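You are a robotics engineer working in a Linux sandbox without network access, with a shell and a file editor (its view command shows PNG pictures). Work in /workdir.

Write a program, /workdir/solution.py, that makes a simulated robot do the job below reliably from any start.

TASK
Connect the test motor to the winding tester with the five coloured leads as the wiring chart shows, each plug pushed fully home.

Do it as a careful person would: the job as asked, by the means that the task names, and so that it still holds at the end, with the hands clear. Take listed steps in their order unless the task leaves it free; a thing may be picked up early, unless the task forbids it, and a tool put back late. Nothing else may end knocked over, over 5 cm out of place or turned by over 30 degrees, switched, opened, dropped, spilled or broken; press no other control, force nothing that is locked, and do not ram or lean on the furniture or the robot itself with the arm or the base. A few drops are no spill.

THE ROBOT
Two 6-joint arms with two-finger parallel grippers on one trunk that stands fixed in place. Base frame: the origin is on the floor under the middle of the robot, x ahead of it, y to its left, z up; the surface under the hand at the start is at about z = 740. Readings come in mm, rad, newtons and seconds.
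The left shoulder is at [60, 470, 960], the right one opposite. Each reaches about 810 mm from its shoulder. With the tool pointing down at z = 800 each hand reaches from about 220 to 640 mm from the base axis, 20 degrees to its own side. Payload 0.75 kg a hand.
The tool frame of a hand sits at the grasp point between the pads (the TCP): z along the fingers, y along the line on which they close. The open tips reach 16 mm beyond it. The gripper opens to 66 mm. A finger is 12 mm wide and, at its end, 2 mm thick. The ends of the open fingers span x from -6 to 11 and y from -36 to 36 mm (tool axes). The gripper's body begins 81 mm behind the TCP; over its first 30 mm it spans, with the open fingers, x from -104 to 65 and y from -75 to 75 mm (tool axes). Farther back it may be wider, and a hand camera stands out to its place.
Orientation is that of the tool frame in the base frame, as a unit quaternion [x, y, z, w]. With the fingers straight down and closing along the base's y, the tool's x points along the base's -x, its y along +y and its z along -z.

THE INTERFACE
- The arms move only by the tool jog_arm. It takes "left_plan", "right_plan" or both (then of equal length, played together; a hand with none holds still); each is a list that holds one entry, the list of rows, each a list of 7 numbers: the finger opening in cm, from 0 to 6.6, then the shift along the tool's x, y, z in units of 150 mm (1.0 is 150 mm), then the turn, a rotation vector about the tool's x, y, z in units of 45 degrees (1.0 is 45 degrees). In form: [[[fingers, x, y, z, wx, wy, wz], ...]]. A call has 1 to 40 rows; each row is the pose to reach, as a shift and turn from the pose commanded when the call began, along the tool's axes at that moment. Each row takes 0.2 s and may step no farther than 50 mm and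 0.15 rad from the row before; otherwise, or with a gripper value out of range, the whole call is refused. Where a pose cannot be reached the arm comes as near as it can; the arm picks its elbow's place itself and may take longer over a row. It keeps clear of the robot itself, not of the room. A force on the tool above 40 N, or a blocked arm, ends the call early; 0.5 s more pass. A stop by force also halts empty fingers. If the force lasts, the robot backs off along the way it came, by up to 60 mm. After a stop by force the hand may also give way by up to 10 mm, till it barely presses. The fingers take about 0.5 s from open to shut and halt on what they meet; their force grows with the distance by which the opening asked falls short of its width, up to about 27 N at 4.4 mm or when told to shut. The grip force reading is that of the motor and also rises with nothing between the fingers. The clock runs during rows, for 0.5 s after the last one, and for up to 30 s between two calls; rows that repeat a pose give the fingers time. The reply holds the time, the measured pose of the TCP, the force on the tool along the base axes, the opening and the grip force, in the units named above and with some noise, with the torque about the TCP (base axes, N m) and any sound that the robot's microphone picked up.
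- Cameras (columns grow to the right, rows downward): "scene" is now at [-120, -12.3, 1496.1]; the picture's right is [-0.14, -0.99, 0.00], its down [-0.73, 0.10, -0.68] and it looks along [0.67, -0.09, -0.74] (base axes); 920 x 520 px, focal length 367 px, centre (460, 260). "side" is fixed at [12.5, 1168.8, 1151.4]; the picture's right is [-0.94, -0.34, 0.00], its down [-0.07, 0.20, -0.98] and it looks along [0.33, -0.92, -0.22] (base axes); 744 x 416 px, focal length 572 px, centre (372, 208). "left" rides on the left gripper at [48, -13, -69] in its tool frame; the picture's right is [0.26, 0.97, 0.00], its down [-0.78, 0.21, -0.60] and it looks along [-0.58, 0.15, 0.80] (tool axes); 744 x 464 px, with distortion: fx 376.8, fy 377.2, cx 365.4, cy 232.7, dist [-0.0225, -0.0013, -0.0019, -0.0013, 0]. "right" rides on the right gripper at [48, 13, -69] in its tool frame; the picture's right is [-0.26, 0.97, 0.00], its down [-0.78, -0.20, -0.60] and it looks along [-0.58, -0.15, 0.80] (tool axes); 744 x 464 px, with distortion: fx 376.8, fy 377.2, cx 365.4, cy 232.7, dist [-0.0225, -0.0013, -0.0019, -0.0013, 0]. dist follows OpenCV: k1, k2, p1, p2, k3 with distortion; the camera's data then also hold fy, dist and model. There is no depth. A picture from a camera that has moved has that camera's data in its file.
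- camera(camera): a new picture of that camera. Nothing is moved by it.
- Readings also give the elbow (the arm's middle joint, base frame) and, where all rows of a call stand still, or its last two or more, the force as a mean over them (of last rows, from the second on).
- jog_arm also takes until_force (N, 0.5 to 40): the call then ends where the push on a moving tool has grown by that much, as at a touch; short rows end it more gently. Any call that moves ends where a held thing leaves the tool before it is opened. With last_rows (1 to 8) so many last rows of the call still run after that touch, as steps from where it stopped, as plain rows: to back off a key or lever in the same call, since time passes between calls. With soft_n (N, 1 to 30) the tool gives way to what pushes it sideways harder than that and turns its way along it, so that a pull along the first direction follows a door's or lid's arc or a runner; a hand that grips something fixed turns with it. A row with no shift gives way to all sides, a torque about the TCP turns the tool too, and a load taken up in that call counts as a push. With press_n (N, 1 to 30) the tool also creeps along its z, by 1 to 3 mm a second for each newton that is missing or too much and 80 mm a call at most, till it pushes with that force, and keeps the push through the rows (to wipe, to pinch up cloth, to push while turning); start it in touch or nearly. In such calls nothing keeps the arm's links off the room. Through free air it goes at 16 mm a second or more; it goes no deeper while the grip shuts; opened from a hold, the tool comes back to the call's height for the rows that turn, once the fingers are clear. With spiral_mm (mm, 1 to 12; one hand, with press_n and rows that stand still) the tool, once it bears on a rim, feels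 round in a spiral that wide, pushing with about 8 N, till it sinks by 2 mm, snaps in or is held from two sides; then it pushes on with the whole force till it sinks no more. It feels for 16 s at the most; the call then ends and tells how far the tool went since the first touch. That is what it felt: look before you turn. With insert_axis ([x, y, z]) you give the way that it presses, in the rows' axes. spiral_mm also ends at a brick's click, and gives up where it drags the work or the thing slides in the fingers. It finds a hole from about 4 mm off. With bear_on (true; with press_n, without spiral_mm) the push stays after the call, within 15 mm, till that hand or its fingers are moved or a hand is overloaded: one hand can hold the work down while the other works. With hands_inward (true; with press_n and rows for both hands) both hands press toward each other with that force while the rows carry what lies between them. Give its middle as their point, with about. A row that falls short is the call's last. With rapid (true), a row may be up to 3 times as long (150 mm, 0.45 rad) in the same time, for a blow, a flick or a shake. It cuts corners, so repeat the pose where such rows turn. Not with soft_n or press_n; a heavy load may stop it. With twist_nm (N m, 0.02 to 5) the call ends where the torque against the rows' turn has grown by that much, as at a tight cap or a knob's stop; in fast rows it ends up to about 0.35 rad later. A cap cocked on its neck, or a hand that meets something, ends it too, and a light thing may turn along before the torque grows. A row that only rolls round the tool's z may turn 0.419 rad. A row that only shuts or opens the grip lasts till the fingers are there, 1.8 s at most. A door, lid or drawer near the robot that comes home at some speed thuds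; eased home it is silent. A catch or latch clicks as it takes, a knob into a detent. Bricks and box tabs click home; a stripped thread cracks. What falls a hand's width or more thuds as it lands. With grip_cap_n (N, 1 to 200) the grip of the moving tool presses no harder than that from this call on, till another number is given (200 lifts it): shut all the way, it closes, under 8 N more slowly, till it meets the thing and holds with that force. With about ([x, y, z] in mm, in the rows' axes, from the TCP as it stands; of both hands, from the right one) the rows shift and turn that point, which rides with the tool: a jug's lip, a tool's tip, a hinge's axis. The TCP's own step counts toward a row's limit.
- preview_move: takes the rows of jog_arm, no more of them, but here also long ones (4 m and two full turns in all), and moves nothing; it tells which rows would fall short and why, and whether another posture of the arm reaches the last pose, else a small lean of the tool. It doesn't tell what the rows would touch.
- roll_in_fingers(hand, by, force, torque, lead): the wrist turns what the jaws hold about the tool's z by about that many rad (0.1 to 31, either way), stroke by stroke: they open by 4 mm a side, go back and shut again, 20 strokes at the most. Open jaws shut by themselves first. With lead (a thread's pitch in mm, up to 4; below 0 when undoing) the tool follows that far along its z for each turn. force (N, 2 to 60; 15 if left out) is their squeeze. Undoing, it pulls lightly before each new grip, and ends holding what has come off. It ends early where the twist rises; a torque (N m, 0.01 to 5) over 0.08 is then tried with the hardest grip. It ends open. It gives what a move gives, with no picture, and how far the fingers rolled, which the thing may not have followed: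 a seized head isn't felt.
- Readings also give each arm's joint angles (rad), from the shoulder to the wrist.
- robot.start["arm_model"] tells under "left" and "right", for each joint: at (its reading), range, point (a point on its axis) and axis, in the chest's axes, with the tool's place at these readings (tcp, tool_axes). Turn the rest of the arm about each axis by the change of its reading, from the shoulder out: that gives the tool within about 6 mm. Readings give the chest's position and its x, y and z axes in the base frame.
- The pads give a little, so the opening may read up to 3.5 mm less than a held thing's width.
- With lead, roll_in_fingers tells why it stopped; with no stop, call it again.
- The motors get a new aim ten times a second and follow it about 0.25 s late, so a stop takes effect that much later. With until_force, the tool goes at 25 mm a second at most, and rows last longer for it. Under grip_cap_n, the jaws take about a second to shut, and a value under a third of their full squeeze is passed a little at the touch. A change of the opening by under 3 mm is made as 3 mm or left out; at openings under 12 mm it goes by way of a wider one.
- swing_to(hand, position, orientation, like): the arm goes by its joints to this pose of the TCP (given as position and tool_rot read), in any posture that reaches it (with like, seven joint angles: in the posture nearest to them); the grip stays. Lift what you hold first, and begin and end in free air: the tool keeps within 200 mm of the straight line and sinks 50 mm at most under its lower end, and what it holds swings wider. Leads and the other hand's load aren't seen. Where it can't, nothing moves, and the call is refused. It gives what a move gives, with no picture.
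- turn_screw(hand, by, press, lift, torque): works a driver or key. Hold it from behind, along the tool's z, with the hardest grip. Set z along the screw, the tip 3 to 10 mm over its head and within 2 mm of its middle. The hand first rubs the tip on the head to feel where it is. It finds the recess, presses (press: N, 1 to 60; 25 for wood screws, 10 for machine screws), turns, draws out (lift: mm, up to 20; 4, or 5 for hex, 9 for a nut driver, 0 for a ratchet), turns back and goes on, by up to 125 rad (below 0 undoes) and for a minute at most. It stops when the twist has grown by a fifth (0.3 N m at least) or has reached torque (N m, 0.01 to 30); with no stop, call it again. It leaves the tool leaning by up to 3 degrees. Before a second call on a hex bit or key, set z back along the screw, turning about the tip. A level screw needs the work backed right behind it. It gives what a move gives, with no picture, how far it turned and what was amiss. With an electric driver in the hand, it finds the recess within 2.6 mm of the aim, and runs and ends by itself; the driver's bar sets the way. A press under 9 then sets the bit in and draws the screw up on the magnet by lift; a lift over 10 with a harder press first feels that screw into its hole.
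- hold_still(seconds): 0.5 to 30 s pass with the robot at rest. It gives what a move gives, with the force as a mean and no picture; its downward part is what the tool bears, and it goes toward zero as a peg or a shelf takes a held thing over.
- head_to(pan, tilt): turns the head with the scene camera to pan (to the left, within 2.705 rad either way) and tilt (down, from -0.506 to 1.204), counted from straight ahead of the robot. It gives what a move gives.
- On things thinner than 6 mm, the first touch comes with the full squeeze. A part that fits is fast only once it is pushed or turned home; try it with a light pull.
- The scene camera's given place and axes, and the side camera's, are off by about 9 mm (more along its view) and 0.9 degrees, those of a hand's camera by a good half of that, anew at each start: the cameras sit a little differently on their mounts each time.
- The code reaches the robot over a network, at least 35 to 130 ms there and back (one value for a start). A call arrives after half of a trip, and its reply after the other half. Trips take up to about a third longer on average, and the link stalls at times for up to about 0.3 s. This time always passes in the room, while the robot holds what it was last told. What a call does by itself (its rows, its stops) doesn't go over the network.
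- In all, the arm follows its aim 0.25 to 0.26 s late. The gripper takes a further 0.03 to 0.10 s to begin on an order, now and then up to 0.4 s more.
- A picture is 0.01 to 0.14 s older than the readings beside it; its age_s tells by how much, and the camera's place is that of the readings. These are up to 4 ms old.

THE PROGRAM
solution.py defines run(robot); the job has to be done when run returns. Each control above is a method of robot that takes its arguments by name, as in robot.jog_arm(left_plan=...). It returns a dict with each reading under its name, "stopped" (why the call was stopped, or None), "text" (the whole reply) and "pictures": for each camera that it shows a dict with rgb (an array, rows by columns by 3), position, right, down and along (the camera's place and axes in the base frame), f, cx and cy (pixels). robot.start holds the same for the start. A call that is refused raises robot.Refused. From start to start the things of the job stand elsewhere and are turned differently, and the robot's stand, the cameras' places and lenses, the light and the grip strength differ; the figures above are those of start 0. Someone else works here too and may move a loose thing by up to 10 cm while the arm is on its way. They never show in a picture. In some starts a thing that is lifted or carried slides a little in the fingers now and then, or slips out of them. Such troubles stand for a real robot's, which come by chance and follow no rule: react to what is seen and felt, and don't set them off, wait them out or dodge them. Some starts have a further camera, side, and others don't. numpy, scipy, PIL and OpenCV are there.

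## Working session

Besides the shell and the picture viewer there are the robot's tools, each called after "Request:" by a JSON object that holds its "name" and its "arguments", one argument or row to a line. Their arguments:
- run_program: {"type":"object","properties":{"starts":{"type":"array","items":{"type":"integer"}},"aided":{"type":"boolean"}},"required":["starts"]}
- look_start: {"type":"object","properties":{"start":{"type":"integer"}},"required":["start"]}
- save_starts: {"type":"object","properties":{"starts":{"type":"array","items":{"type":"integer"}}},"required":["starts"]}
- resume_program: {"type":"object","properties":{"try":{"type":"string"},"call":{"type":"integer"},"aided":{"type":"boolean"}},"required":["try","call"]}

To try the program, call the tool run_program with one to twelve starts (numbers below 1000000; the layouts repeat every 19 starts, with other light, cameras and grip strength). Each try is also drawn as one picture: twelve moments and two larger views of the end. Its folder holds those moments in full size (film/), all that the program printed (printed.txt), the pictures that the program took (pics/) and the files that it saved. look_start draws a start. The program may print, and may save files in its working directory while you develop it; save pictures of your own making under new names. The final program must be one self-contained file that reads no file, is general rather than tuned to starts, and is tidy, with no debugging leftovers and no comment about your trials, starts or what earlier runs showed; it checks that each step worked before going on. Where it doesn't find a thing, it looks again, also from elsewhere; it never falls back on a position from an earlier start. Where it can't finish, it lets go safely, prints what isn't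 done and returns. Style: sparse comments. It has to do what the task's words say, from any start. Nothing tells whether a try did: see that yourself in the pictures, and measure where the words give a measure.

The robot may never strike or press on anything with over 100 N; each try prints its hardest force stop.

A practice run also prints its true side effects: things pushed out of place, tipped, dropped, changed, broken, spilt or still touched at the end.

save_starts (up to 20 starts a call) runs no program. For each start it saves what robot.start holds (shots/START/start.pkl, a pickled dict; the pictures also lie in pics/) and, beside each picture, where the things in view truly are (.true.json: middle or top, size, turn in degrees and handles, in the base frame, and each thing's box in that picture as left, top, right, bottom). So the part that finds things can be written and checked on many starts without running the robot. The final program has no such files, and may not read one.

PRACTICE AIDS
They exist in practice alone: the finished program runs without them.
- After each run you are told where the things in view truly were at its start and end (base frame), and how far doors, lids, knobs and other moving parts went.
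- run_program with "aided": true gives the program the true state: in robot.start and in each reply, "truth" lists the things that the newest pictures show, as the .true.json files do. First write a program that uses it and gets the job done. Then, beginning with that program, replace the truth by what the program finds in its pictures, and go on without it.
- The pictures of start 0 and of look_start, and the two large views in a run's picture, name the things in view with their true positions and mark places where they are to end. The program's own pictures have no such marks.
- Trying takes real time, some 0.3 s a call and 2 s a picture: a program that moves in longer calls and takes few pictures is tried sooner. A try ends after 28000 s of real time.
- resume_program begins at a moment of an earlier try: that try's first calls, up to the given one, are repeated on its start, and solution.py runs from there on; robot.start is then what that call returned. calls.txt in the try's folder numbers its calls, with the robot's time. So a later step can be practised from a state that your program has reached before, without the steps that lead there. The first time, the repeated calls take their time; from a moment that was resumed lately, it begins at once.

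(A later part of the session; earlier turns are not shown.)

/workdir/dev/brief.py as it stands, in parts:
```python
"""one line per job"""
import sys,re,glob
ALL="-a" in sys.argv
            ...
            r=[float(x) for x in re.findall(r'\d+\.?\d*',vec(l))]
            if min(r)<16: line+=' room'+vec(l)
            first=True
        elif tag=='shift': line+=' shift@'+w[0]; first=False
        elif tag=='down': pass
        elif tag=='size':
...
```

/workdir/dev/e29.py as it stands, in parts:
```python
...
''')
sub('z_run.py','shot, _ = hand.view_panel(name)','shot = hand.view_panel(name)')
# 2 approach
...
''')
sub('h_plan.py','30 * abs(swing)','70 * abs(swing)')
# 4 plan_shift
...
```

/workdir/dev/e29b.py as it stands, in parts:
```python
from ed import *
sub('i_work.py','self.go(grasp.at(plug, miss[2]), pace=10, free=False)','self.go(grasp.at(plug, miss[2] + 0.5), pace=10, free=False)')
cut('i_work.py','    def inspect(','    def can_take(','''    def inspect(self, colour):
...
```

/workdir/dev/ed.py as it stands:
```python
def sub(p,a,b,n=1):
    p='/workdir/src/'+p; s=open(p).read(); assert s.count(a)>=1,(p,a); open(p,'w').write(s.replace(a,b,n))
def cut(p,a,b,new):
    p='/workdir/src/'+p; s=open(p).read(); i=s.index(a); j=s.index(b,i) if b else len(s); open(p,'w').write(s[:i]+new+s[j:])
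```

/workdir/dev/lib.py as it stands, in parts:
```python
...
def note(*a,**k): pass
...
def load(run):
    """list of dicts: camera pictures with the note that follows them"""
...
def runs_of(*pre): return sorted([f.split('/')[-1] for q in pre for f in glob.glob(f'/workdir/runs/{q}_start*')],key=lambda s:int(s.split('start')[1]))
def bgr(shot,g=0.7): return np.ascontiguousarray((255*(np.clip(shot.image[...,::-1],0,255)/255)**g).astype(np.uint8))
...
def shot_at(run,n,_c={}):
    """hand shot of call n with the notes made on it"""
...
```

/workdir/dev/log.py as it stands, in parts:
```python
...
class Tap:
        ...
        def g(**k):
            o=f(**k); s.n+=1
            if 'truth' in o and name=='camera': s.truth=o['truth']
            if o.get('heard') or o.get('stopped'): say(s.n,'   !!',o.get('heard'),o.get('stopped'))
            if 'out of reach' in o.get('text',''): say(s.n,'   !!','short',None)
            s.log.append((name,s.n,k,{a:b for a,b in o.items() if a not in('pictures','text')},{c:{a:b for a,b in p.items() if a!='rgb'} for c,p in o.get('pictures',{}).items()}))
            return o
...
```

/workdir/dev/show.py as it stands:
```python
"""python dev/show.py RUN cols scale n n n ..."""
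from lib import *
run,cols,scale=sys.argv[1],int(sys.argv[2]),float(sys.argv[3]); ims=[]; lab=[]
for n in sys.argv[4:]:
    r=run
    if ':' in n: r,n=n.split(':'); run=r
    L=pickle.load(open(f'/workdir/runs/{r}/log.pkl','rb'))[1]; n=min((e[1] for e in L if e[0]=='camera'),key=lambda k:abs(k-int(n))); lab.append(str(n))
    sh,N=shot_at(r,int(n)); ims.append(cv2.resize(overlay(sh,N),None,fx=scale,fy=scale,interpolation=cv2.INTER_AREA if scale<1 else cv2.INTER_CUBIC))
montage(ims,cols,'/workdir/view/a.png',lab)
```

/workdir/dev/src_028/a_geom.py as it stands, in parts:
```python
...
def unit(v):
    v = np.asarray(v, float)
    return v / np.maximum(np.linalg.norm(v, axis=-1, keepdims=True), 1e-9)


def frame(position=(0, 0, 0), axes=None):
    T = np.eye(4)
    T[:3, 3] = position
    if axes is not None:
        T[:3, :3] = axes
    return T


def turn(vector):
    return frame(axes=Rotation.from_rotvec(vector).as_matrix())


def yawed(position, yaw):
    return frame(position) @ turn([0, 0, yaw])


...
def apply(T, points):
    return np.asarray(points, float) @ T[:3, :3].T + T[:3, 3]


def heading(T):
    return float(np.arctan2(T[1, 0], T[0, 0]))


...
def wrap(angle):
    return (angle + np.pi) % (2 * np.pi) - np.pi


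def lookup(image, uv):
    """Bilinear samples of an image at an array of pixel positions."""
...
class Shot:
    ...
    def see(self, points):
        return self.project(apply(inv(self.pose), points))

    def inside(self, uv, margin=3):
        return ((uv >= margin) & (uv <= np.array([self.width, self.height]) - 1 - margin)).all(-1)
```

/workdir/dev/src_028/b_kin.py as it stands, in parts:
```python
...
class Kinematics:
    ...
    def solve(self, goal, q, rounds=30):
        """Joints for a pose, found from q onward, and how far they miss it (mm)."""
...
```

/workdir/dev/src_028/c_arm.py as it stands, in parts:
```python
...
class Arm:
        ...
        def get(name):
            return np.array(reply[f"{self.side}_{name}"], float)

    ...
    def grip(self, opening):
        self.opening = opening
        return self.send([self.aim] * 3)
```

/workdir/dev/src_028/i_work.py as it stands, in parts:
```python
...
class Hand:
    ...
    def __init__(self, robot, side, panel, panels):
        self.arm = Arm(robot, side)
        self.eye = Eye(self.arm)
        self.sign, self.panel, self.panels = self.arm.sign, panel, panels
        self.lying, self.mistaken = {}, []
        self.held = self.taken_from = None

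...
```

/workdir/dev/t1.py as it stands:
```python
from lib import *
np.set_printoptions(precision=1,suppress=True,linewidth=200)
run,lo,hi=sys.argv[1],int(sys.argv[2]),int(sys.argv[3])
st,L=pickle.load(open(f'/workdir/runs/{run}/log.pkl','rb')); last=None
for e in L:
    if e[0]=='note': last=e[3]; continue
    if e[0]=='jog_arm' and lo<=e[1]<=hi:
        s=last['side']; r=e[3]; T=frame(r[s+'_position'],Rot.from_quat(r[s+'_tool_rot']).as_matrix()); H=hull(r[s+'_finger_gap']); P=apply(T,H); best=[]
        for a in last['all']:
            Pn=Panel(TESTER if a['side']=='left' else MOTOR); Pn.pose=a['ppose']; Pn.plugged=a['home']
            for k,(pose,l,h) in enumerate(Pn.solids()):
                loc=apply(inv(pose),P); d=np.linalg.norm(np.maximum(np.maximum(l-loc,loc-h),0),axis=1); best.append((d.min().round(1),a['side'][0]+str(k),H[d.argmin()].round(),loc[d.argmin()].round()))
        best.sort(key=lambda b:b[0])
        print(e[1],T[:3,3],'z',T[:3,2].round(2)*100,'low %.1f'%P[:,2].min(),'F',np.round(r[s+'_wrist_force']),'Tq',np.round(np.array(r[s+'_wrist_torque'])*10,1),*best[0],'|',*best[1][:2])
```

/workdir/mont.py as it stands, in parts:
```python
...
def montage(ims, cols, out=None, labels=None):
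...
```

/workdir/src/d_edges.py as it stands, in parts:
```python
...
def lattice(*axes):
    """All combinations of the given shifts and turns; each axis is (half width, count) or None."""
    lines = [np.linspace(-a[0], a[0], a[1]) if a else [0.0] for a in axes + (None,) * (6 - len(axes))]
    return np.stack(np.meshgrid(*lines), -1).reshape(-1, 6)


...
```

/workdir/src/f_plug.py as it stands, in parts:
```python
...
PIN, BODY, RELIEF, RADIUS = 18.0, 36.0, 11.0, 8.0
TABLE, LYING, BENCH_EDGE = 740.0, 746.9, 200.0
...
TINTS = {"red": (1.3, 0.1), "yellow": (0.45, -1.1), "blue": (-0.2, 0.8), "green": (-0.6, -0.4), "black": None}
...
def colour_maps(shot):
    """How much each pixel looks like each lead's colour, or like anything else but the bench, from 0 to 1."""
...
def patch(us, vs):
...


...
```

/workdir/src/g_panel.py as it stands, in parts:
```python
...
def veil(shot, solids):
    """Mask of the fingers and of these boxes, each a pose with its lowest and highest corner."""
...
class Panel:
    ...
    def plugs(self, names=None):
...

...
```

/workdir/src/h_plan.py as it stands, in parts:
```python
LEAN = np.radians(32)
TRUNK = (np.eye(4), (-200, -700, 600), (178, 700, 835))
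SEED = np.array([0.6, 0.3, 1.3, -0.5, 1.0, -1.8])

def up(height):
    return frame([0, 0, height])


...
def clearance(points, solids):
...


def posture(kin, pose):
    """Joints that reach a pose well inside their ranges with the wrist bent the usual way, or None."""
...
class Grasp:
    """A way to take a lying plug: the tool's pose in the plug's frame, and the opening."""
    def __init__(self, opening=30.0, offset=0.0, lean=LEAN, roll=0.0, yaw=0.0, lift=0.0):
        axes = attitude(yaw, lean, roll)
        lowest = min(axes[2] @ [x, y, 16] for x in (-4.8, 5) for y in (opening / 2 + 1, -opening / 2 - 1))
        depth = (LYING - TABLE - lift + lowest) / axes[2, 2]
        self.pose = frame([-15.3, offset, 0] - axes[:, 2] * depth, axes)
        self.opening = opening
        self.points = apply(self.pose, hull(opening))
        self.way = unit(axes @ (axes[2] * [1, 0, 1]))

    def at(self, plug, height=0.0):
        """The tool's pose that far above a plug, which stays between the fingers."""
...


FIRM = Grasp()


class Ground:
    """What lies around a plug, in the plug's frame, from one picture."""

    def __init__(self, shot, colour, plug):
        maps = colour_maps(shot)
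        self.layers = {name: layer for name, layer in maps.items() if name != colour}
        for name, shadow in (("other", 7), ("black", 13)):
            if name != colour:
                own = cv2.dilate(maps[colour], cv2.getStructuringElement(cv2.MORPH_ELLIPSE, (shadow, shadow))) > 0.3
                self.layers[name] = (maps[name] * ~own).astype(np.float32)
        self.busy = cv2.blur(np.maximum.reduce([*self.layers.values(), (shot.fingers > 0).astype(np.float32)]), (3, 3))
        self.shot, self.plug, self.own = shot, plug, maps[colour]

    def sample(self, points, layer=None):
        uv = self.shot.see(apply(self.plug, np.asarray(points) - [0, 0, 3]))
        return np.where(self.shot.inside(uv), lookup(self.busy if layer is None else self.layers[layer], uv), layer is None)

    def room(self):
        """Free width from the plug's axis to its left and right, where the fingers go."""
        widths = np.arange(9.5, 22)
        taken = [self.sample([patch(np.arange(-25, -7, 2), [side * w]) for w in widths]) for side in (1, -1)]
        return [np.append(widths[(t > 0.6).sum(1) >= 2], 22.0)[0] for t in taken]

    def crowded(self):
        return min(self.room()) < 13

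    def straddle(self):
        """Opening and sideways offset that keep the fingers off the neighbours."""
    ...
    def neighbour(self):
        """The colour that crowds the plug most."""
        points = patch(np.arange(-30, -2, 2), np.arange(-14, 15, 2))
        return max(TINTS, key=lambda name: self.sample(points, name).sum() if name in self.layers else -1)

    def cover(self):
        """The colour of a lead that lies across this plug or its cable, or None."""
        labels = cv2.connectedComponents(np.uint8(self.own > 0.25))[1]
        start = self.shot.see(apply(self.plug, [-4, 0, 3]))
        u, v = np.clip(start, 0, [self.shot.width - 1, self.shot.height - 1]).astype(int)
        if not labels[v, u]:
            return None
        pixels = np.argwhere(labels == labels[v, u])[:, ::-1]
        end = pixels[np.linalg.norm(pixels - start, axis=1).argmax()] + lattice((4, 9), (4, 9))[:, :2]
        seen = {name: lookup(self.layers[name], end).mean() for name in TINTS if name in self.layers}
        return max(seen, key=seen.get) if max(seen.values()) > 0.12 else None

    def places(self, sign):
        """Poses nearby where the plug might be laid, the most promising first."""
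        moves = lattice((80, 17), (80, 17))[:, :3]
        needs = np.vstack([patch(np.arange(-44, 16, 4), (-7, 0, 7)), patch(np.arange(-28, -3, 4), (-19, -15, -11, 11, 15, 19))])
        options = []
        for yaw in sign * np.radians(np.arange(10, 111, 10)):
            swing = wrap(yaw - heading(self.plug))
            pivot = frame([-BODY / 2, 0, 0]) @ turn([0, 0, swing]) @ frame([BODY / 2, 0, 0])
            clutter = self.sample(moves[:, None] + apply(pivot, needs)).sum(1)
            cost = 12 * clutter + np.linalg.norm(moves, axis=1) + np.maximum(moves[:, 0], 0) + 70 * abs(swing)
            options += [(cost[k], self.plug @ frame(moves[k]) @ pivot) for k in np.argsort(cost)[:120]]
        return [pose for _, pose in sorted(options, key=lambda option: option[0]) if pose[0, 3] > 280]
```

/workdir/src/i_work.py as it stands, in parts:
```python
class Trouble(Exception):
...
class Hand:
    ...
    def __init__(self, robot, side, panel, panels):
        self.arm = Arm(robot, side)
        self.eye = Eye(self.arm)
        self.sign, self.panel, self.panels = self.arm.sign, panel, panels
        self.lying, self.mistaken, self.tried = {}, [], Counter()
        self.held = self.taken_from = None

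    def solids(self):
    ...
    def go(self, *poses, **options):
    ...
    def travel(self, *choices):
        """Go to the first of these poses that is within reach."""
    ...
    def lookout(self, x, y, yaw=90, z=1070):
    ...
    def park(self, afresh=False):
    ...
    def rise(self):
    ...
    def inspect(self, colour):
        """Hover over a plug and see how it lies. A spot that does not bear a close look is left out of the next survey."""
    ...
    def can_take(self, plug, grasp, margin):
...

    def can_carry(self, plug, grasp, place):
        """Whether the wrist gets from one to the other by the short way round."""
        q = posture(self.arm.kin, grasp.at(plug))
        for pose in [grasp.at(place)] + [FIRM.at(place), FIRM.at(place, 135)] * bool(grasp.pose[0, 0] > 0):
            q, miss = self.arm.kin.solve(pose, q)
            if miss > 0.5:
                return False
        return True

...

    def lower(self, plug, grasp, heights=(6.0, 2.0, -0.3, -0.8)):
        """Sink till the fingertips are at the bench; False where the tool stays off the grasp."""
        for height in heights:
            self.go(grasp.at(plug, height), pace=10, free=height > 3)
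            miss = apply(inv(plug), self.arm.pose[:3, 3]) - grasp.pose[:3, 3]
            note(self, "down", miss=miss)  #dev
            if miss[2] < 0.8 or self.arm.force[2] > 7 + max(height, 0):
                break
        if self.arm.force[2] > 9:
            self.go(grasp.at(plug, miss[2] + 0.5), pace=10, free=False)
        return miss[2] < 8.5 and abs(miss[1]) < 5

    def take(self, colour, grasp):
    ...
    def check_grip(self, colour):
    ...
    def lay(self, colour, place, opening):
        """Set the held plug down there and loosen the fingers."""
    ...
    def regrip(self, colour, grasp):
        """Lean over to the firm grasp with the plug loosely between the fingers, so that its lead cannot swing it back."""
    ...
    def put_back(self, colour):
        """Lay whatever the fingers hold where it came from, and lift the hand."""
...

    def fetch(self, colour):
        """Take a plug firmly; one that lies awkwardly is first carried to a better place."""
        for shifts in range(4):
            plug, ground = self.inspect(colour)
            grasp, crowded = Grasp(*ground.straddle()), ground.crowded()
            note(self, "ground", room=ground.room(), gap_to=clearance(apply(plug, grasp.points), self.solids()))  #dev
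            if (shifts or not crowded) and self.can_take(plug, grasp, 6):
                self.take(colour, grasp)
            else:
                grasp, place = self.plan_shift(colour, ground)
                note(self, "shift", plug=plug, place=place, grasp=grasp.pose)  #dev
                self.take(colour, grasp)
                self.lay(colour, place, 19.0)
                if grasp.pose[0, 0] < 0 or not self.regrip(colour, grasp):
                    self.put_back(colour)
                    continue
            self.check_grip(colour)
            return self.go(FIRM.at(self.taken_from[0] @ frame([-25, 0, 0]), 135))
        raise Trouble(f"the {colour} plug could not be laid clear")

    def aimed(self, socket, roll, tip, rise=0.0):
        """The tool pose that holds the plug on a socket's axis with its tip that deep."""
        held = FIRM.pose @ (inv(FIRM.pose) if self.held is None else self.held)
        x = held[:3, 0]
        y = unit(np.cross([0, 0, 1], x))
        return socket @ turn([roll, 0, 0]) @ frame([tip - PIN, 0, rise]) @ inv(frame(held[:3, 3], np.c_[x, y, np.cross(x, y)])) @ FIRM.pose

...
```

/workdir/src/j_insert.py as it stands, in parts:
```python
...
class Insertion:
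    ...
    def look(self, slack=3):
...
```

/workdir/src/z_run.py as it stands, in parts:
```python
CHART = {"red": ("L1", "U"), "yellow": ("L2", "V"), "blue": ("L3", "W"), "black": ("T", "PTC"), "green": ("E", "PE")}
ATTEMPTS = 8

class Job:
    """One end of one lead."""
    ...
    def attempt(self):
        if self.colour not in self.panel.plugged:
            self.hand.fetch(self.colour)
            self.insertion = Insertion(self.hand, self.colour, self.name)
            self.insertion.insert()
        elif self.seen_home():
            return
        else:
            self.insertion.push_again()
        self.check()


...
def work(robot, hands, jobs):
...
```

```bash
cd /workdir/dev; python t1.py 029_start32 56 72; awk '$1>=22 && $1<=69' ../runs/029_start32/notes.txt | cut -c1-130; python show.py 029_start32 3 0.62 16 21 55 60 67 74 27 30 32; ls ../runs/029_start32/film
```

```text
56 [ 271.5 -235.8  864.6] z [ -1. -52. -85.] low 848.4 F [ 2.  4. -2.] Tq [-0.8  0.4 -0.5] 206.2 r0 [-40. -75. -81.] [-182. -126.  131.] | 228.9 r1
57 [ 270.4 -236.1  789.1] z [ -1. -53. -85.] low 773.0 F [1. 1. 1.] Tq [-0.1  0.4 -0.1] 186.0 r0 [-40. -75. -81.] [-184. -125.   55.] | 227.9 r1
59 [ 269.8 -233.3  773.6] z [ -1. -53. -85.] low 757.4 F [-1. -2.  1.] Tq [-0.2  0.3 -0.1] 185.5 r0 [-40. -75. -81.] [-185. -123.   40.] | 228.7 r1
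61 [ 269.9 -233.   773.5] z [ -1. -53. -85.] low 757.3 F [-1. -2.  0.] Tq [ 0.   0.1 -0.2] 185.4 r0 [-40. -75. -81.] [-185. -122.   40.] | 228.6 r1
62 [ 270.  -232.6  762.6] z [ -1. -53. -85.] low 746.5 F [-1. -3.  1.] Tq [-0.4  0.2 -0.2] 185.4 r0 [-26. -75. -81.] [-184. -133.   36.] | 228.3 r1
63 [ 270.3 -231.7  758.9] z [ -1. -53. -85.] low 742.8 F [0. 1. 0.] Tq [-0.4  0.4  0.2] 185.3 r0 [-26. -75. -81.] [-184. -132.   33.] | 228.3 r1
64 [ 270.2 -231.8  757.4] z [ -1. -52. -85.] low 741.2 F [-0.  1.  4.] Tq [-0.4  0.2  0. ] 185.6 r0 [-26. -75. -81.] [-184. -132.   31.] | 228.6 r1
65 [ 271.4 -231.8  757.4] z [ -0. -52. -85.] low 741.2 F [1. 1. 5.] Tq [ 0.9 -0.6  0.2] 184.8 r0 [-26. -75. -81.] [-183. -132.   32.] | 228.0 r1
66 [ 269.3 -232.4  781.4] z [ -1. -53. -85.] low 765.3 F [ 1.  1. -2.] Tq [ 0.1 -0.3  0.2] 186.0 r0 [-40. -75. -81.] [-185. -122.   48.] | 228.8 r1
68 [ 269.5 -209.9  891.8] z [ -1. -53. -85.] low 875.7 F [ 0.  0. -2.] Tq [ 0.  -0.5  0.1] 223.7 r0 [-40. -75. -81.] [-187. -100.  158.] | 239.0 r1
69 [ 269.2 -209.9  891.9] z [ -1. -53. -85.] low 875.8 F [1. 1. 0.] Tq [-0.2 -0.4 -0.3] 224.0 r0 [-40. -75. -81.] [-187. -100.  158.] | 239.3 r1
70 [ 269.2 -209.9  891.9] z [ -1. -53. -85.] low 875.8 F [ 1.  0. -0.] Tq [-0.1 -0.4  0. ] 224.0 r0 [-40. -75. -81.] [-187. -100.  158.] | 239.3 r1
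71 [ 369.3 -399.3 1070.4] z [ -0. -53. -85.] low 1054.2 F [-1.  0. -1.] Tq [ 0.1 -0.1  0.2] 283.7 r1 [-104.  -24.  -84.] [-124. -227.  304.] | 318.4 r0
22 l job black T set()
24 l sight black score 0.83 plug [493. 474. 745.] 96 0.74/108
24 l size {None: 2}
25 l job black T set()
27 l sight black score 0.87 plug [483. 452. 748.] 94 0.69/102
27 l ground [22. 22.] gap_to 6.69
30 l sight black score 0.89 plug [484. 453. 749.] 94 0.83/122
32 l sight black score 0.91 plug [483. 448. 752.] 93 0.80/118
32 l trouble the black plug lies too close to a box
36 l job black T set()
38 l sight black score 0.84 plug [483. 447. 752.] 93 0.71/104
38 l size {None: 2}
39 l job black T set()
41 l sight black score 0.86 plug [484. 454. 750.] 93 0.69/101
41 l ground [22. 22.] gap_to 6.88
44 l sight black score 0.89 plug [484. 453. 748.] 94 0.79/116
46 l sight black score 0.89 plug [483. 448. 752.] 93 0.80/118
46 l trouble the black plug lies too close to a box
50 r job yellow V {'U'}
52 r sight yellow score 1.00 plug [ 270. -258.  745.] -90 0.80/117
52 r size {None: 2}
53 r job yellow V {'U'}
55 r sight yellow score 1.00 plug [ 270. -257.  746.] -91 0.99/146
55 r ground [22. 22.] gap_to 185.31
58 r sight yellow score 1.00 plug [ 270. -257.  745.] -91 0.93/137
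60 r sight yellow score 0.94 plug [ 269. -255.  748.] -91 0.88/129
62 r down [-0.8  0.5  5.8] F [-1. -3.  1.]
63 r down [-1.7  0.9  2.1] F [0. 1. 0.]
64 r down [-1.6  0.7  0.6] F [-0.  1.  4.]
67 r feel yellow 0.89/96 [ 0.5 -0.2  0.6] [ 1. -1. -1.] gap 14.7
68    !! thud stopped in row 3 (right hand): the held thing left the tool; the commanded pose is now the measured one
68 r trouble the arm was stopped
69    !! thud None
00_0s.png
01_31s.png
02_75s.png
03_115s.png
04_162s.png
05_226s.png
06_345s.png
07_477s.png
08_588s.png
09_688s.png
10_847s.png
11_957s.png
```

View /workdir/view/a.png

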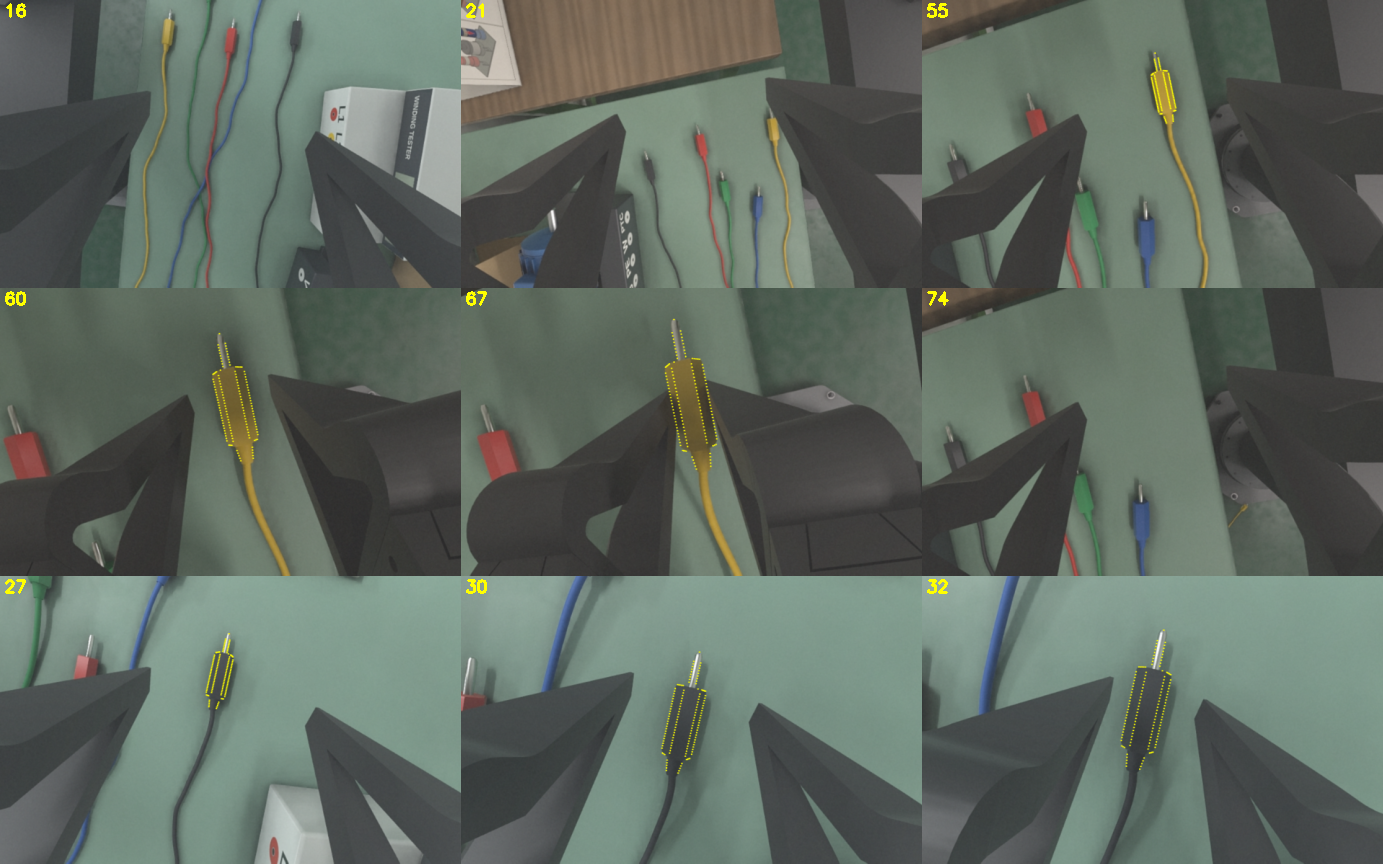

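```bash
cd /workdir/dev; cat > c1.py <<'EOF'
from lib import *
res=[]
def zone(shot,held,mount):
    s=copy.copy(shot); s.pose=mount; s.fingers=np.zeros_like(shot.fingers)
    return veil(s,[(held,(-55,-13,-10),(15,13,6))])
import copy
for run in runs_of(*sys.argv[1:]):
    st,L=pickle.load(open(f'/workdir/runs/{run}/log.pkl','rb'))
    prev=None
    notes=[e for e in L if e[0]=='note']
    for a,b,c in zip(notes,notes[1:],notes[2:]):
        if a[2]=='feel' and b[2]=='view' and c[2]=='feel':
            s1,_=shot_at(run,a[1]); s2,_=shot_at(run,b[1]); col=a[3]['colour']
            m1,m2=colour_maps(s1),colour_maps(s2); z=zone(s1,a[3]['held'],a[3]['mount'])>0
            own=cv2.dilate(np.uint8(np.maximum(m1[col],m2[col])>0.3),np.ones((5,5)))>0
            v={n:int((cv2.erode(np.uint8((m1[n]>0.5)&(m2[n]>0.5)&z&~own),np.ones((5,5)))).sum()) for n in TINTS if n!=col}
            n=max(v,key=v.get); res.append((v[n],run,a[1],b[1],col,n))
res.sort(reverse=True); print(len(res))
for r in res[:24]: print(r)
EOF
time python c1.py 029 028
```

```text
238
(417, '028_start35', 94, 97, 'red', 'black')
(169, '029_start35', 42, 45, 'red', 'black')
(124, '028_start32', 512, 515, 'blue', 'black')
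(63, '029_start40', 127, 130, 'blue', 'black')
(43, '028_start32', 572, 575, 'red', 'black')
(38, '029_start32', 344, 347, 'blue', 'black')
(35, '028_start26', 228, 231, 'blue', 'black')
(3, '029_start38', 338, 341, 'yellow', 'black')
(3, '028_start33', 120, 123, 'blue', 'black')
(2, '029_start46', 56, 59, 'blue', 'black')
(2, '029_start42', 318, 321, 'red', 'black')
(2, '028_start37', 583, 586, 'blue', 'black')
(1, '028_start36', 263, 266, 'red', 'black')
(0, '029_start46', 609, 612, 'blue', 'red')
(0, '029_start46', 544, 547, 'yellow', 'red')
(0, '029_start46', 485, 488, 'yellow', 'red')
(0, '029_start46', 431, 434, 'black', 'red')
(0, '029_start46', 367, 370, 'green', 'red')
(0, '029_start46', 312, 315, 'green', 'red')
(0, '029_start46', 261, 264, 'red', 'yellow')
(0, '029_start46', 198, 201, 'black', 'red')
(0, '029_start46', 130, 133, 'red', 'yellow')
(0, '029_start45', 612, 615, 'red', 'yellow')
(0, '029_start45', 562, 565, 'red', 'yellow')
real	0m34.634s
user	0m31.764s
sys	0m1.820s
```

```bash
cd /workdir/dev; cat > c2.py <<'EOF'
from lib import *
ims=[];lab=[]
for a in sys.argv[1:]:
    if ':' in a: run,a=a.split(':')
    sh,N=shot_at(run,int(a)); m=colour_maps(sh); im=bgr(sh,.7)
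    o=np.zeros_like(im)
    for n,c in dict(red=(0,0,255),yellow=(0,255,255),blue=(255,80,0),green=(0,255,0),black=(255,255,255)).items(): o[m[n]>0.5]=c
    o[sh.fingers>0]=60
    ims.append(np.hstack([im[:,270:470],o[:,270:470]])); lab.append(run[-2:]+' '+a)
montage([cv2.resize(i,None,fx=.85,fy=.85,interpolation=cv2.INTER_AREA) for i in ims],4,'/workdir/view/a.png',lab)
EOF
python c2.py 029_start40:192 195 127 130 028_start35:94 97 029_start35:42 45 028_start32:512 515 572 575
```

```text
(no output)
```

View /workdir/view/a.png

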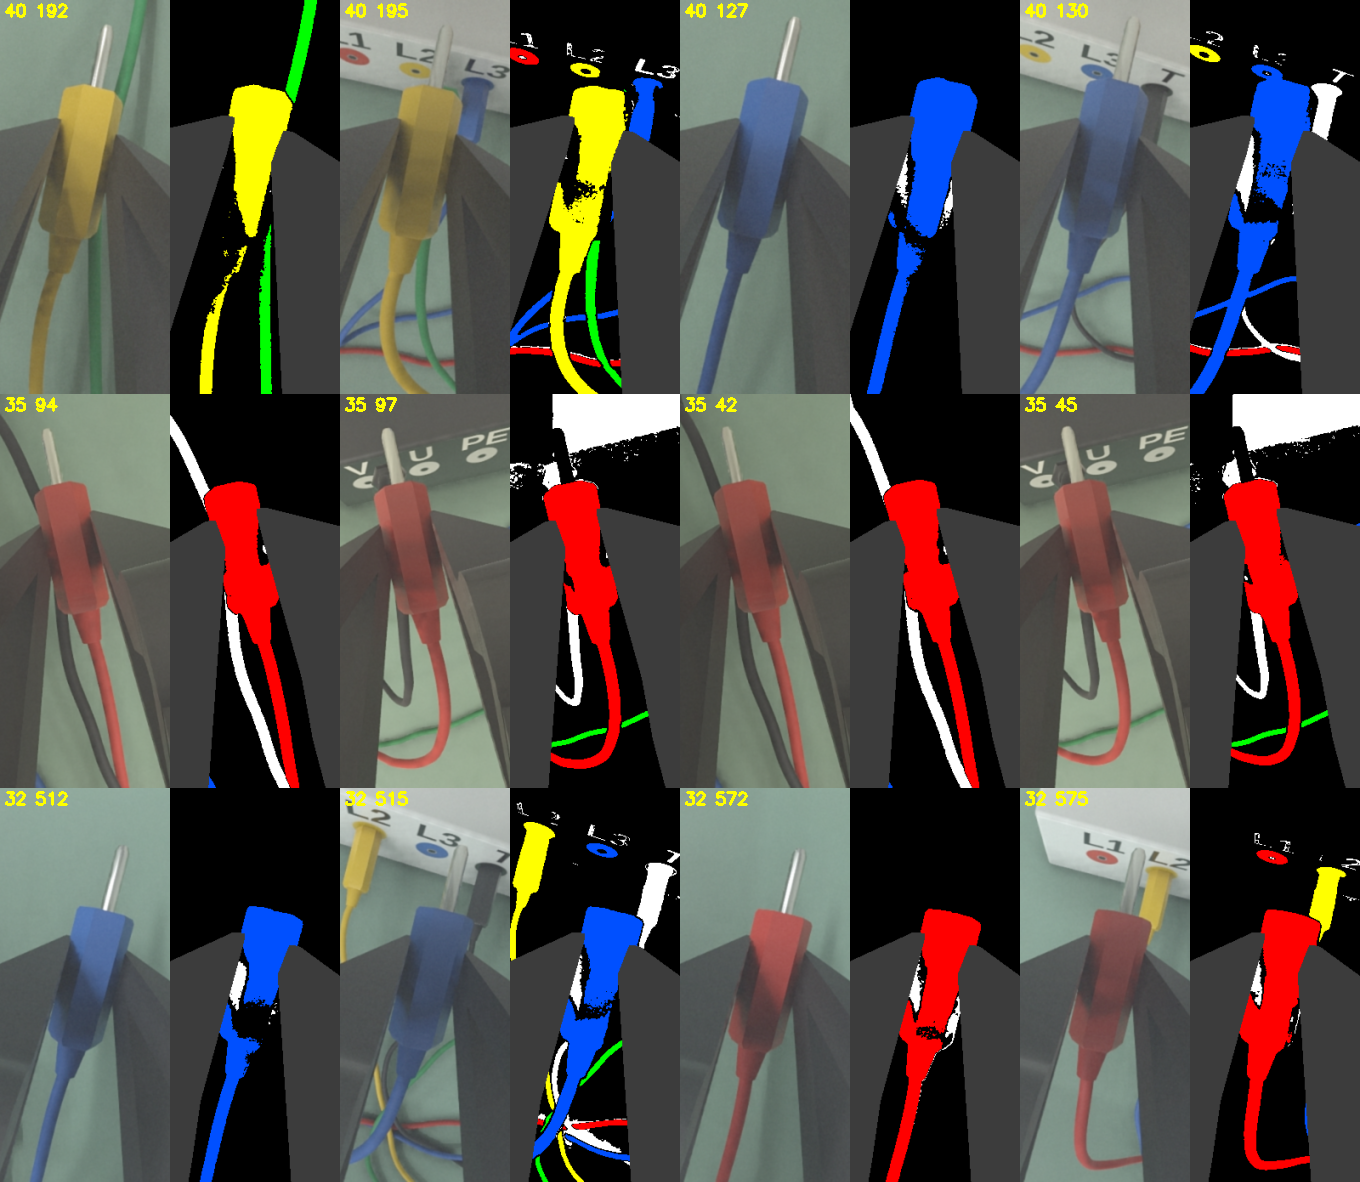

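```bash
cd /workdir/dev; cat > c3.py <<'EOF'
from lib import *
R={'firm':[],'up':[],'lift':[],'regrip':[]}
for run in runs_of(*sys.argv[1:]):
    st,L=pickle.load(open(f'/workdir/runs/{run}/log.pkl','rb'))
    notes=[e for e in L if e[0]=='note']; kind=None; last=None
    for e in notes:
        t,v=e[2],e[3]
        if t=='ground': kind='firm'; room=v['room']
        elif t=='shift': kind='lift' if min(room)<13 else 'up'
        elif t=='down': last=v
        elif t=='feel' and kind:
            H=v['mount']@v['fit']['pose']; c=apply(H,[-16,0,0]); ax=H[:3,0]
            n=unit(np.cross(ax,[0,1,0])); n*=np.sign(n[2])
            d=max((np.array([x,0,16])-c)@n for x in(-4.8,5))
            R[kind].append((d,last['miss'][2]))
            if kind=='lift': print(run,e[1],v['colour'],room,'depth %.1f miss %.1f share %.2f gap %.1f'%(d,last['miss'][2],v['fit']['share'],v['gap']))
            kind='regrip' if kind in('up','lift') else None
for k,v in R.items():
    v=np.array(v); print(k,len(v),np.percentile(v[:,0],[2,10,25,50,75,90,98]).round(1),'depth+miss',np.percentile(v.sum(1),[2,10,25,50,75,90,98]).round(1))
EOF
python c3.py 027 028 029
cat > c1.py <<'EOF'
from lib import *
import copy
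res=[]
def zone(shot,held,mount,low,high):
    s=copy.copy(shot); s.pose=mount; s.fingers=np.zeros_like(shot.fingers)
    return veil(s,[(held,low,high)])>0
for run in runs_of(*sys.argv[1:]):
    st,L=pickle.load(open(f'/workdir/runs/{run}/log.pkl','rb'))
    notes=[e for e in L if e[0]=='note']
    for a,b,c in zip(notes,notes[1:],notes[2:]):
        if a[2]=='feel' and b[2]=='view' and c[2]=='feel':
            s1,_=shot_at(run,a[1]); s2,_=shot_at(run,b[1]); col=a[3]['colour']
            m1,m2=colour_maps(s1),colour_maps(s2); H=c[3]['held'],a[3]['mount']
            z=zone(s1,*H,(-58,-12,-8),(-30,12,0))&~zone(s1,*H,(-38,-9,-6),(0,9,8))
            v={n:int((cv2.erode(np.uint8(m2[n]>0.5),np.ones((8,8)))&cv2.dilate(np.uint8(m1[n]>0.5),np.ones((25,25)))&z).sum()) for n in TINTS if n!=col}
            n=max(v,key=v.get); res.append((v[n],run,a[1],b[1],col,n))
res.sort(reverse=True); print(len(res))
for r in res[:16]: print(r)
EOF
python c1.py 029 028 027
```

```text
027_start6 160 blue [np.float64(11.5), np.float64(22.0)] depth 4.0 miss 3.2 share 0.89 gap 12.9
028_start26 328 yellow [np.float64(22.0), np.float64(10.5)] depth 2.7 miss 0.7 share 0.90 gap 14.6
027_start31 449 blue [np.float64(22.0), np.float64(10.5)] depth 2.9 miss -0.7 share 0.72 gap 14.7
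028_start31 474 blue [np.float64(12.5), np.float64(17.5)] depth 4.7 miss 0.1 share 0.76 gap 14.7
028_start34 118 blue [np.float64(12.5), np.float64(22.0)] depth 1.9 miss -0.4 share 0.75 gap 14.7
029_start35 510 blue [np.float64(22.0), np.float64(10.5)] depth 4.2 miss -1.2 share 0.67 gap 14.5
029_start44 48 blue [np.float64(11.5), np.float64(22.0)] depth 2.2 miss 3.6 share 0.81 gap 12.8
firm 228 [4.4 5.8 6.3 6.7 7.1 7.5 7.8] depth+miss [6.  6.8 7.2 7.6 8.1 8.6 9.2]
up 101 [-1.  -0.1  2.5  4.5  6.1  6.4  7.2] depth+miss [0.1 1.5 3.7 5.4 6.2 6.9 8.5]
lift 7 [1.9 2.1 2.4 2.9 4.1 4.4 4.6] depth+miss [1.6 1.9 2.6 3.4 5.3 6.3 7. ]
regrip 90 [2.3 4.5 5.6 6.2 6.7 7.  7.9] depth+miss [ 4.   6.   6.8  7.2  7.8  8.4 11.9]
299
(330, '029_start40', 192, 195, 'yellow', 'green')
(235, '028_start35', 94, 97, 'red', 'black')
(200, '029_start35', 42, 45, 'red', 'black')
(0, '029_start46', 609, 612, 'blue', 'red')
(0, '029_start46', 544, 547, 'yellow', 'red')
(0, '029_start46', 485, 488, 'yellow', 'red')
(0, '029_start46', 431, 434, 'black', 'red')
(0, '029_start46', 367, 370, 'green', 'red')
(0, '029_start46', 312, 315, 'green', 'red')
(0, '029_start46', 261, 264, 'red', 'yellow')
(0, '029_start46', 198, 201, 'black', 'red')
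(0, '029_start46', 130, 133, 'red', 'yellow')
(0, '029_start46', 56, 59, 'blue', 'red')
(0, '029_start45', 612, 615, 'red', 'yellow')
(0, '029_start45', 562, 565, 'red', 'yellow')
(0, '029_start45', 507, 510, 'blue', 'red')
```

```bash
cd /workdir/dev; cp -r ../src src_029; cat > e30.py <<'EOF'
from ed import *
cut('h_plan.py','class Ground:','    def room(self):','''class Ground:
    """What lies around a plug, in the plug's frame, from one picture."""

    def __init__(self, shot, colour, plug):
        maps = colour_maps(shot)
        self.others = {name: layer for name, layer in maps.items() if name != colour}
        for name, shadow in (("other", 7), ("black", 13)):
            if name != colour:
                own = cv2.dilate(maps[colour], cv2.getStructuringElement(cv2.MORPH_ELLIPSE, (shadow, shadow))) > 0.3
                self.others[name] = (maps[name] * ~own).astype(np.float32)
        self.busy = cv2.blur(np.maximum.reduce([*self.others.values(), (shot.fingers > 0).astype(np.float32)]), (3, 3))
        del self.others["other"]
        self.shot, self.plug, self.own = shot, plug, maps[colour]

    def sample(self, points, layer=None):
        uv = self.shot.see(apply(self.plug, np.asarray(points) - [0, 0, 3]))
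        return np.where(self.shot.inside(uv), lookup(self.busy if layer is None else layer, uv), layer is None)

''')
sub('h_plan.py','''        return min(self.room()) < 13
''','''        """Whether a cable lies where the fingers go, or runs lengthwise under the plug."""
        ends = [patch(np.arange(start, start + 19, 1.5), np.arange(-12, 13, 1.5)) for start in (-8, -47)]
        return min(self.room()) < 13 or any(all((self.sample(end, layer) > 0.6).sum() > 7 for end in ends) for layer in self.others.values())
''')
sub('h_plan.py','''        return max(TINTS, key=lambda name: self.sample(points, name).sum() if name in self.layers else -1)
''','''        return max(self.others, key=lambda name: self.sample(points, self.others[name]).sum())
''')
sub('h_plan.py','patch(np.arange(-30, -2, 2), np.arange(-14, 15, 2))','patch(np.arange(-44, 8, 2), np.arange(-14, 15, 2))')
sub('h_plan.py','''{name: lookup(self.layers[name], end).mean() for name in TINTS if name in self.layers}''','''{name: lookup(layer, end).mean() for name, layer in self.others.items()}''')
cut('h_plan.py','    def places(self, sign):',None,'''    def places(self, sign):
        """Poses nearby where the plug might be laid, the most promising first."""
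        moves = lattice((80, 17), (80, 25))[:, :3]
        needs = np.vstack([patch(np.arange(-44, 16, 6), (-7, -3.5, 0, 3.5, 7)), patch(np.arange(-28, -3, 4), np.arange(-18, 19, 3))])
        options = []
        for yaw in sign * np.radians(np.arange(10, 111, 10)):
            swing = wrap(yaw - heading(self.plug))
            pivot = frame([-BODY / 2, 0, 0]) @ turn([0, 0, swing]) @ frame([BODY / 2, 0, 0])
            clutter = self.sample(moves[:, None] + apply(pivot, needs)) @ np.where(np.abs(needs[:, 1]) < 13, 1, 0.4)
            cost = 12 * clutter + np.linalg.norm(moves, axis=1) + np.maximum(moves[:, 0], 0) + 70 * abs(swing)
            options += [(cost[k], self.plug @ frame(moves[k]) @ pivot) for k in np.argsort(cost)[:160]]
        return [pose for _, pose in sorted(options, key=lambda option: option[0]) if pose[0, 3] > 280][:600]

    def stretches(self, reach):
        """Bare, straight stretches of the plug's own cable, the nearest first, each as the pose of a plug to be pinched there."""
        spots = lattice((reach, reach + 1), (reach, reach + 1))[:, :3] + PINCH
        spots = spots[self.sample(spots, self.own) > 0.6]
        if len(spots) == 0:
            return []
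        line, flanks = patch(np.arange(-10, 11, 2.5), (-0.8, 0.8)), patch(np.arange(-8, 9, 4), (-12, -9, -6, 6, 9, 12))
        yaws, faults = np.radians(np.arange(-90, 90, 6)), []
        for yaw in yaws:
            along, beside = (spots[:, None] + apply(turn([0, 0, yaw]), points) for points in (line, flanks))
            faults.append(1 - self.sample(along, self.own).mean(1) + 2 * (self.sample(beside) + self.sample(beside, self.own)).mean(1))
        fault, yaw = np.min(faults, 0), yaws[np.argmin(faults, 0)]
        order = np.argsort(np.linalg.norm(spots - PINCH, axis=1) + 60 * fault)
        return [self.plug @ yawed(spots[k], yaw[k]) @ frame(-PINCH) for k in order if fault[k] < 0.45]
''')
sub('h_plan.py','self.pose = frame([-15.3, offset, 0] - axes[:, 2] * depth, axes)','self.pose = frame(PINCH + [0, offset, 0] - axes[:, 2] * depth, axes)')
sub('h_plan.py','LEAN = np.radians(32)\n','LEAN = np.radians(32)\nPINCH = np.array([-15.3, 0, 0])\n')
sub('h_plan.py','FIRM = Grasp()\n','FIRM, NIP = Grasp(), Grasp(18.0, lean=np.radians(8))\n')

cut('i_work.py','    def can_carry(','    def lower(','''    def can_follow(self, first, *poses):
        """Whether the wrist gets from pose to pose by the short way round."""
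        q = posture(self.arm.kin, first)
        for pose in poses:
            q, miss = self.arm.kin.solve(pose, q)
            if miss > 0.5:
                return False
        return True

    def plan_shift(self, plug, ground, crowded, caution):
        """An upright grasp, high enough to pass over cables if crowded, and a place from which the plug can then be taken firmly."""
        opening, offset = ground.straddle()
        grasps = [Grasp(min(opening, 22 if roll else 24), offset * (roll == 0), np.radians(lean), np.radians(roll), yaw,
                        (4.5 if crowded else 0.5) * (roll == 0))
                  for yaw in (0, np.pi) for roll in (0, 14, -14, 27, -27) for lean in (8, 0, -12)]
        places = ground.places(self.sign)
        for margin, room in ((12, 25), (12, 12), (4, 12)):
            grasps_here = [grasp for grasp in grasps if self.can_take(plug, grasp, margin + caution)]
            for place in places if grasps_here else []:
                for grasp in grasps_here if self.can_take(place, FIRM, room + caution) else []:
                    onward = [FIRM.at(place), FIRM.at(place, 135)] if grasp.pose[0, 0] > 0 else []
                    if self.can_take(place, grasp, margin) and self.can_follow(grasp.at(plug), grasp.at(place), *onward):
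                        return grasp, place
        return None, None

''')
sub('i_work.py','if miss[2] < 0.8 or','if miss[2] < heights[-1] + 1.6 or')
cut('i_work.py','    def fetch(','    def aimed(','''    def pull_from(self, spot):
        """The pull that takes a spot of cable from the boxes, or from the bench's edge, into the open."""
        along = (295 if spot[0, 3] > 320 else 410) - spot[0, 3]
        return np.array([along, -self.sign * max(0.3 * abs(along), 100 - abs(along)), 0])

    def find_stretch(self, colour):
        """Where to nip a lead: near its plug or, if that is not to be seen, near where the lead could hide it."""
        plug = self.lying.get(colour, frame([430, self.panel.pose[1, 3], LYING]))
        fixed = [solid for panel in self.panels if colour in panel.plugged for solid in panel.plugs([panel.plugged[colour]])]
        self.arm.opening = 66.0
        for x, yaw in ((min(plug[0, 3] - 60, 430), 80), (330, 50)):
            self.travel(*(self.lookout(x, self.sign * plug[1, 3] - 20, yaw - less) for less in (0, 20, 40, 60)))
            spots = Ground(self.eye.look(), colour, plug).stretches(220)
            if colour not in self.lying:
                spots.sort(key=lambda spot: min(clearance(spot[None, :3, 3], self.panel.solids()), spot[0, 3] - BENCH_EDGE))
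            for spot in spots:
                for way in (spot, spot @ frame(PINCH) @ turn([0, 0, np.pi]) @ frame(-PINCH)):
                    if (clearance(way[None, :3, 3], fixed) > 90 and self.can_take(way, NIP, 12)
                            and self.can_follow(NIP.at(way), NIP.at(frame(self.pull_from(way)) @ way))):
                        return way
        return None

    def tow(self, colour):
        """Draw a plug that is hidden or boxed in out into the open by its cable."""
        spot = self.find_stretch(colour)
        note(self, "tow", colour=colour, plug=spot)  #dev
        if spot is None:
            return
        self.arm.opening = 50.0
        self.travel(NIP.at(spot, 110))
        for height in (60, 24):
            self.go(NIP.at(spot, height))
            spot = next((pose for pose in Ground(self.eye.look(), colour, spot).stretches(36) if self.can_take(pose, NIP, 4)), None)
            note(self, "tow", colour=colour, plug=spot)  #dev
            if spot is None:
                raise Trouble(f"the {colour} cable cannot be reached")
        self.arm.grip(NIP.opening)
        self.lower(spot, NIP, np.arange(9, -10, -3))
        spot = up((self.arm.pose - NIP.at(spot))[2, 3]) @ spot
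        self.taken_from = spot, NIP
        self.lying.pop(colour, None)
        self.arm.grip(0.0)
        for share in np.linspace(0, 1, 6):
            self.go(NIP.at(frame(share * self.pull_from(spot)) @ spot, 22), pace=12)
            note(self, "down", miss=[share, self.arm.gap])  #dev
            if np.linalg.norm(self.arm.force) > 14:
                break
        self.arm.grip(24.0)
        self.rise()

    def hoist(self, colour):
        """Lift the held plug, well clear of the bench's edge; False if another lead's cable comes up with it."""
        start, before = self.taken_from[0], colour_maps(self.eye.look())
        inward = frame([max(0, 350 - start[0, 3]), 0, 0]) @ start
        start = inward if self.can_take(inward, FIRM, 6) else start
        self.go(FIRM.at(start, 45), FIRM.at(start @ frame([-25, 0, 0]), 135))
        shot, plug = self.eye.look(), self.arm.pose @ self.held
        behind = veil(shot, [(plug, (-58, -12, -8), (-30, 12, 0))]) & ~veil(shot, [(plug, (-38, -9, -6), (0, 9, 8))])
        caught = [cv2.erode(np.uint8(colour_maps(shot)[name] > 0.5), np.ones((9, 9))) & behind
                  & cv2.dilate(np.uint8(before[name] > 0.5), np.ones((25, 25))) for name in TINTS if name != colour]
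        note(self, "hoist", caught=int(np.sum(caught)))  #dev
        return np.sum(caught) < 40

    def fetch(self, colour, caution):
        """Take a plug firmly and lift it; one that lies awkwardly is first carried or towed to a better place."""
        shifted = tangled = False
        for _ in range(6):
            plug, ground = self.inspect(colour)
            crowded, (opening, offset) = tangled or ground.crowded(), ground.straddle()
            grasps = [Grasp(opening, offset)] + [Grasp(min(opening, 24), offset / 2, roll=roll) for roll in (0.12, -0.12)]
            grasp = next((grasp for grasp in grasps if self.can_take(plug, grasp, 10 + caution)), None)
            note(self, "ground", room=ground.room(), gap_to=clearance(apply(plug, grasps[0].points), self.solids()), crowded=crowded)  #dev
            if grasp is not None and (shifted or not crowded):
                self.take(colour, grasp)
            else:
                grasp, place = self.plan_shift(plug, ground, crowded, caution)
                if grasp is None:
                    self.tow(colour)
                    continue
                note(self, "shift", plug=plug, place=place, grasp=grasp.pose)  #dev
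                self.take(colour, grasp)
                self.lay(colour, place, 19.0)
                shifted, tangled = True, False
                if grasp.pose[0, 0] < 0 or not self.regrip(colour, grasp):
                    self.put_back(colour)
                    continue
            self.check_grip(colour)
            if self.hoist(colour):
                return
            self.put_back(colour)
            shifted, tangled = False, True
        raise Trouble(f"the {colour} plug could not be got clear")

''')
sub('i_work.py','self.lying, self.mistaken, self.tried = {}, [], Counter()','self.lying, self.mistaken = {}, []')
sub('z_run.py','''            self.hand.fetch(self.colour)
''','''            if self.colour not in self.hand.lying:
                self.hand.tow(self.colour)
            self.hand.fetch(self.colour, 2.5 * min(self.failures, 4))
''')
sub('z_run.py','ATTEMPTS = 8','ATTEMPTS = 10')
EOF
python e30.py
sed -i "s/        elif tag=='down': pass/        elif tag=='down': pass\n        elif tag=='hoist':\n            if int(w[3])>0: line+=' <caught %s@%s>'%(w[3],w[0])\n        elif tag=='crept':\n            if np.hypot(*map(float,re.findall(r'-?\\\\d+\\\\.?\\\\d*',vec(l))[:2]))>7: line+=' crept'+vec(l)/; s/^import sys,re,glob/import sys,re,glob\nimport numpy as np/" brief.py
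sed -i "s/            if min(r)<16: line+=' room'+vec(l)/            if min(r)<16 or 'True' in l: line+=' room'+vec(l)+'C'*('True' in l)/" brief.py
cat > c4.py <<'EOF'
from lib import *
n=0
for run in runs_of(*sys.argv[1:]):
    st,L=pickle.load(open(f'/workdir/runs/{run}/log.pkl','rb'))
    notes=[e for e in L if e[0]=='note']
    for a,b in zip(notes,notes[1:]):
        if a[2]=='sight' and b[2]=='ground':
            sh,_=shot_at(run,a[1]); col=a[3]['colour']; g=Ground(sh,col,b[3]['lying'][col]); n+=1
            if g.crowded(): print(run,a[1],col,g.room(),g.neighbour(), '' if min(g.room())<13 else 'NEW')
print(n)
EOF
python c4.py 028 029
```

```text
028_start26 317 yellow [np.float64(22.0), np.float64(10.5)] green 
028_start31 462 blue [np.float64(12.5), np.float64(17.5)] black 
028_start34 106 blue [np.float64(12.5), np.float64(22.0)] black 
028_start35 82 red [np.float64(22.0), np.float64(22.0)] black NEW
029_start35 30 red [np.float64(22.0), np.float64(22.0)] black NEW
029_start35 238 black [np.float64(22.0), np.float64(9.5)] red 
029_start35 498 blue [np.float64(22.0), np.float64(10.5)] red 
029_start44 36 blue [np.float64(11.5), np.float64(22.0)] black 
287
```

```bash
cd /workdir/dev; cat > p_tow.py <<'EOF'
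def probe(robot,hands,N):
    h=hands[0 if N['job']['side']=='left' else 1]
    job=Job(h,N['job']['colour'],N['job']['name'])
    h.park(afresh=True)
    work(robot,hands,[job])
EOF
python res.py 029_start40 621 p_tow.py
```

```text
state of call 621
```

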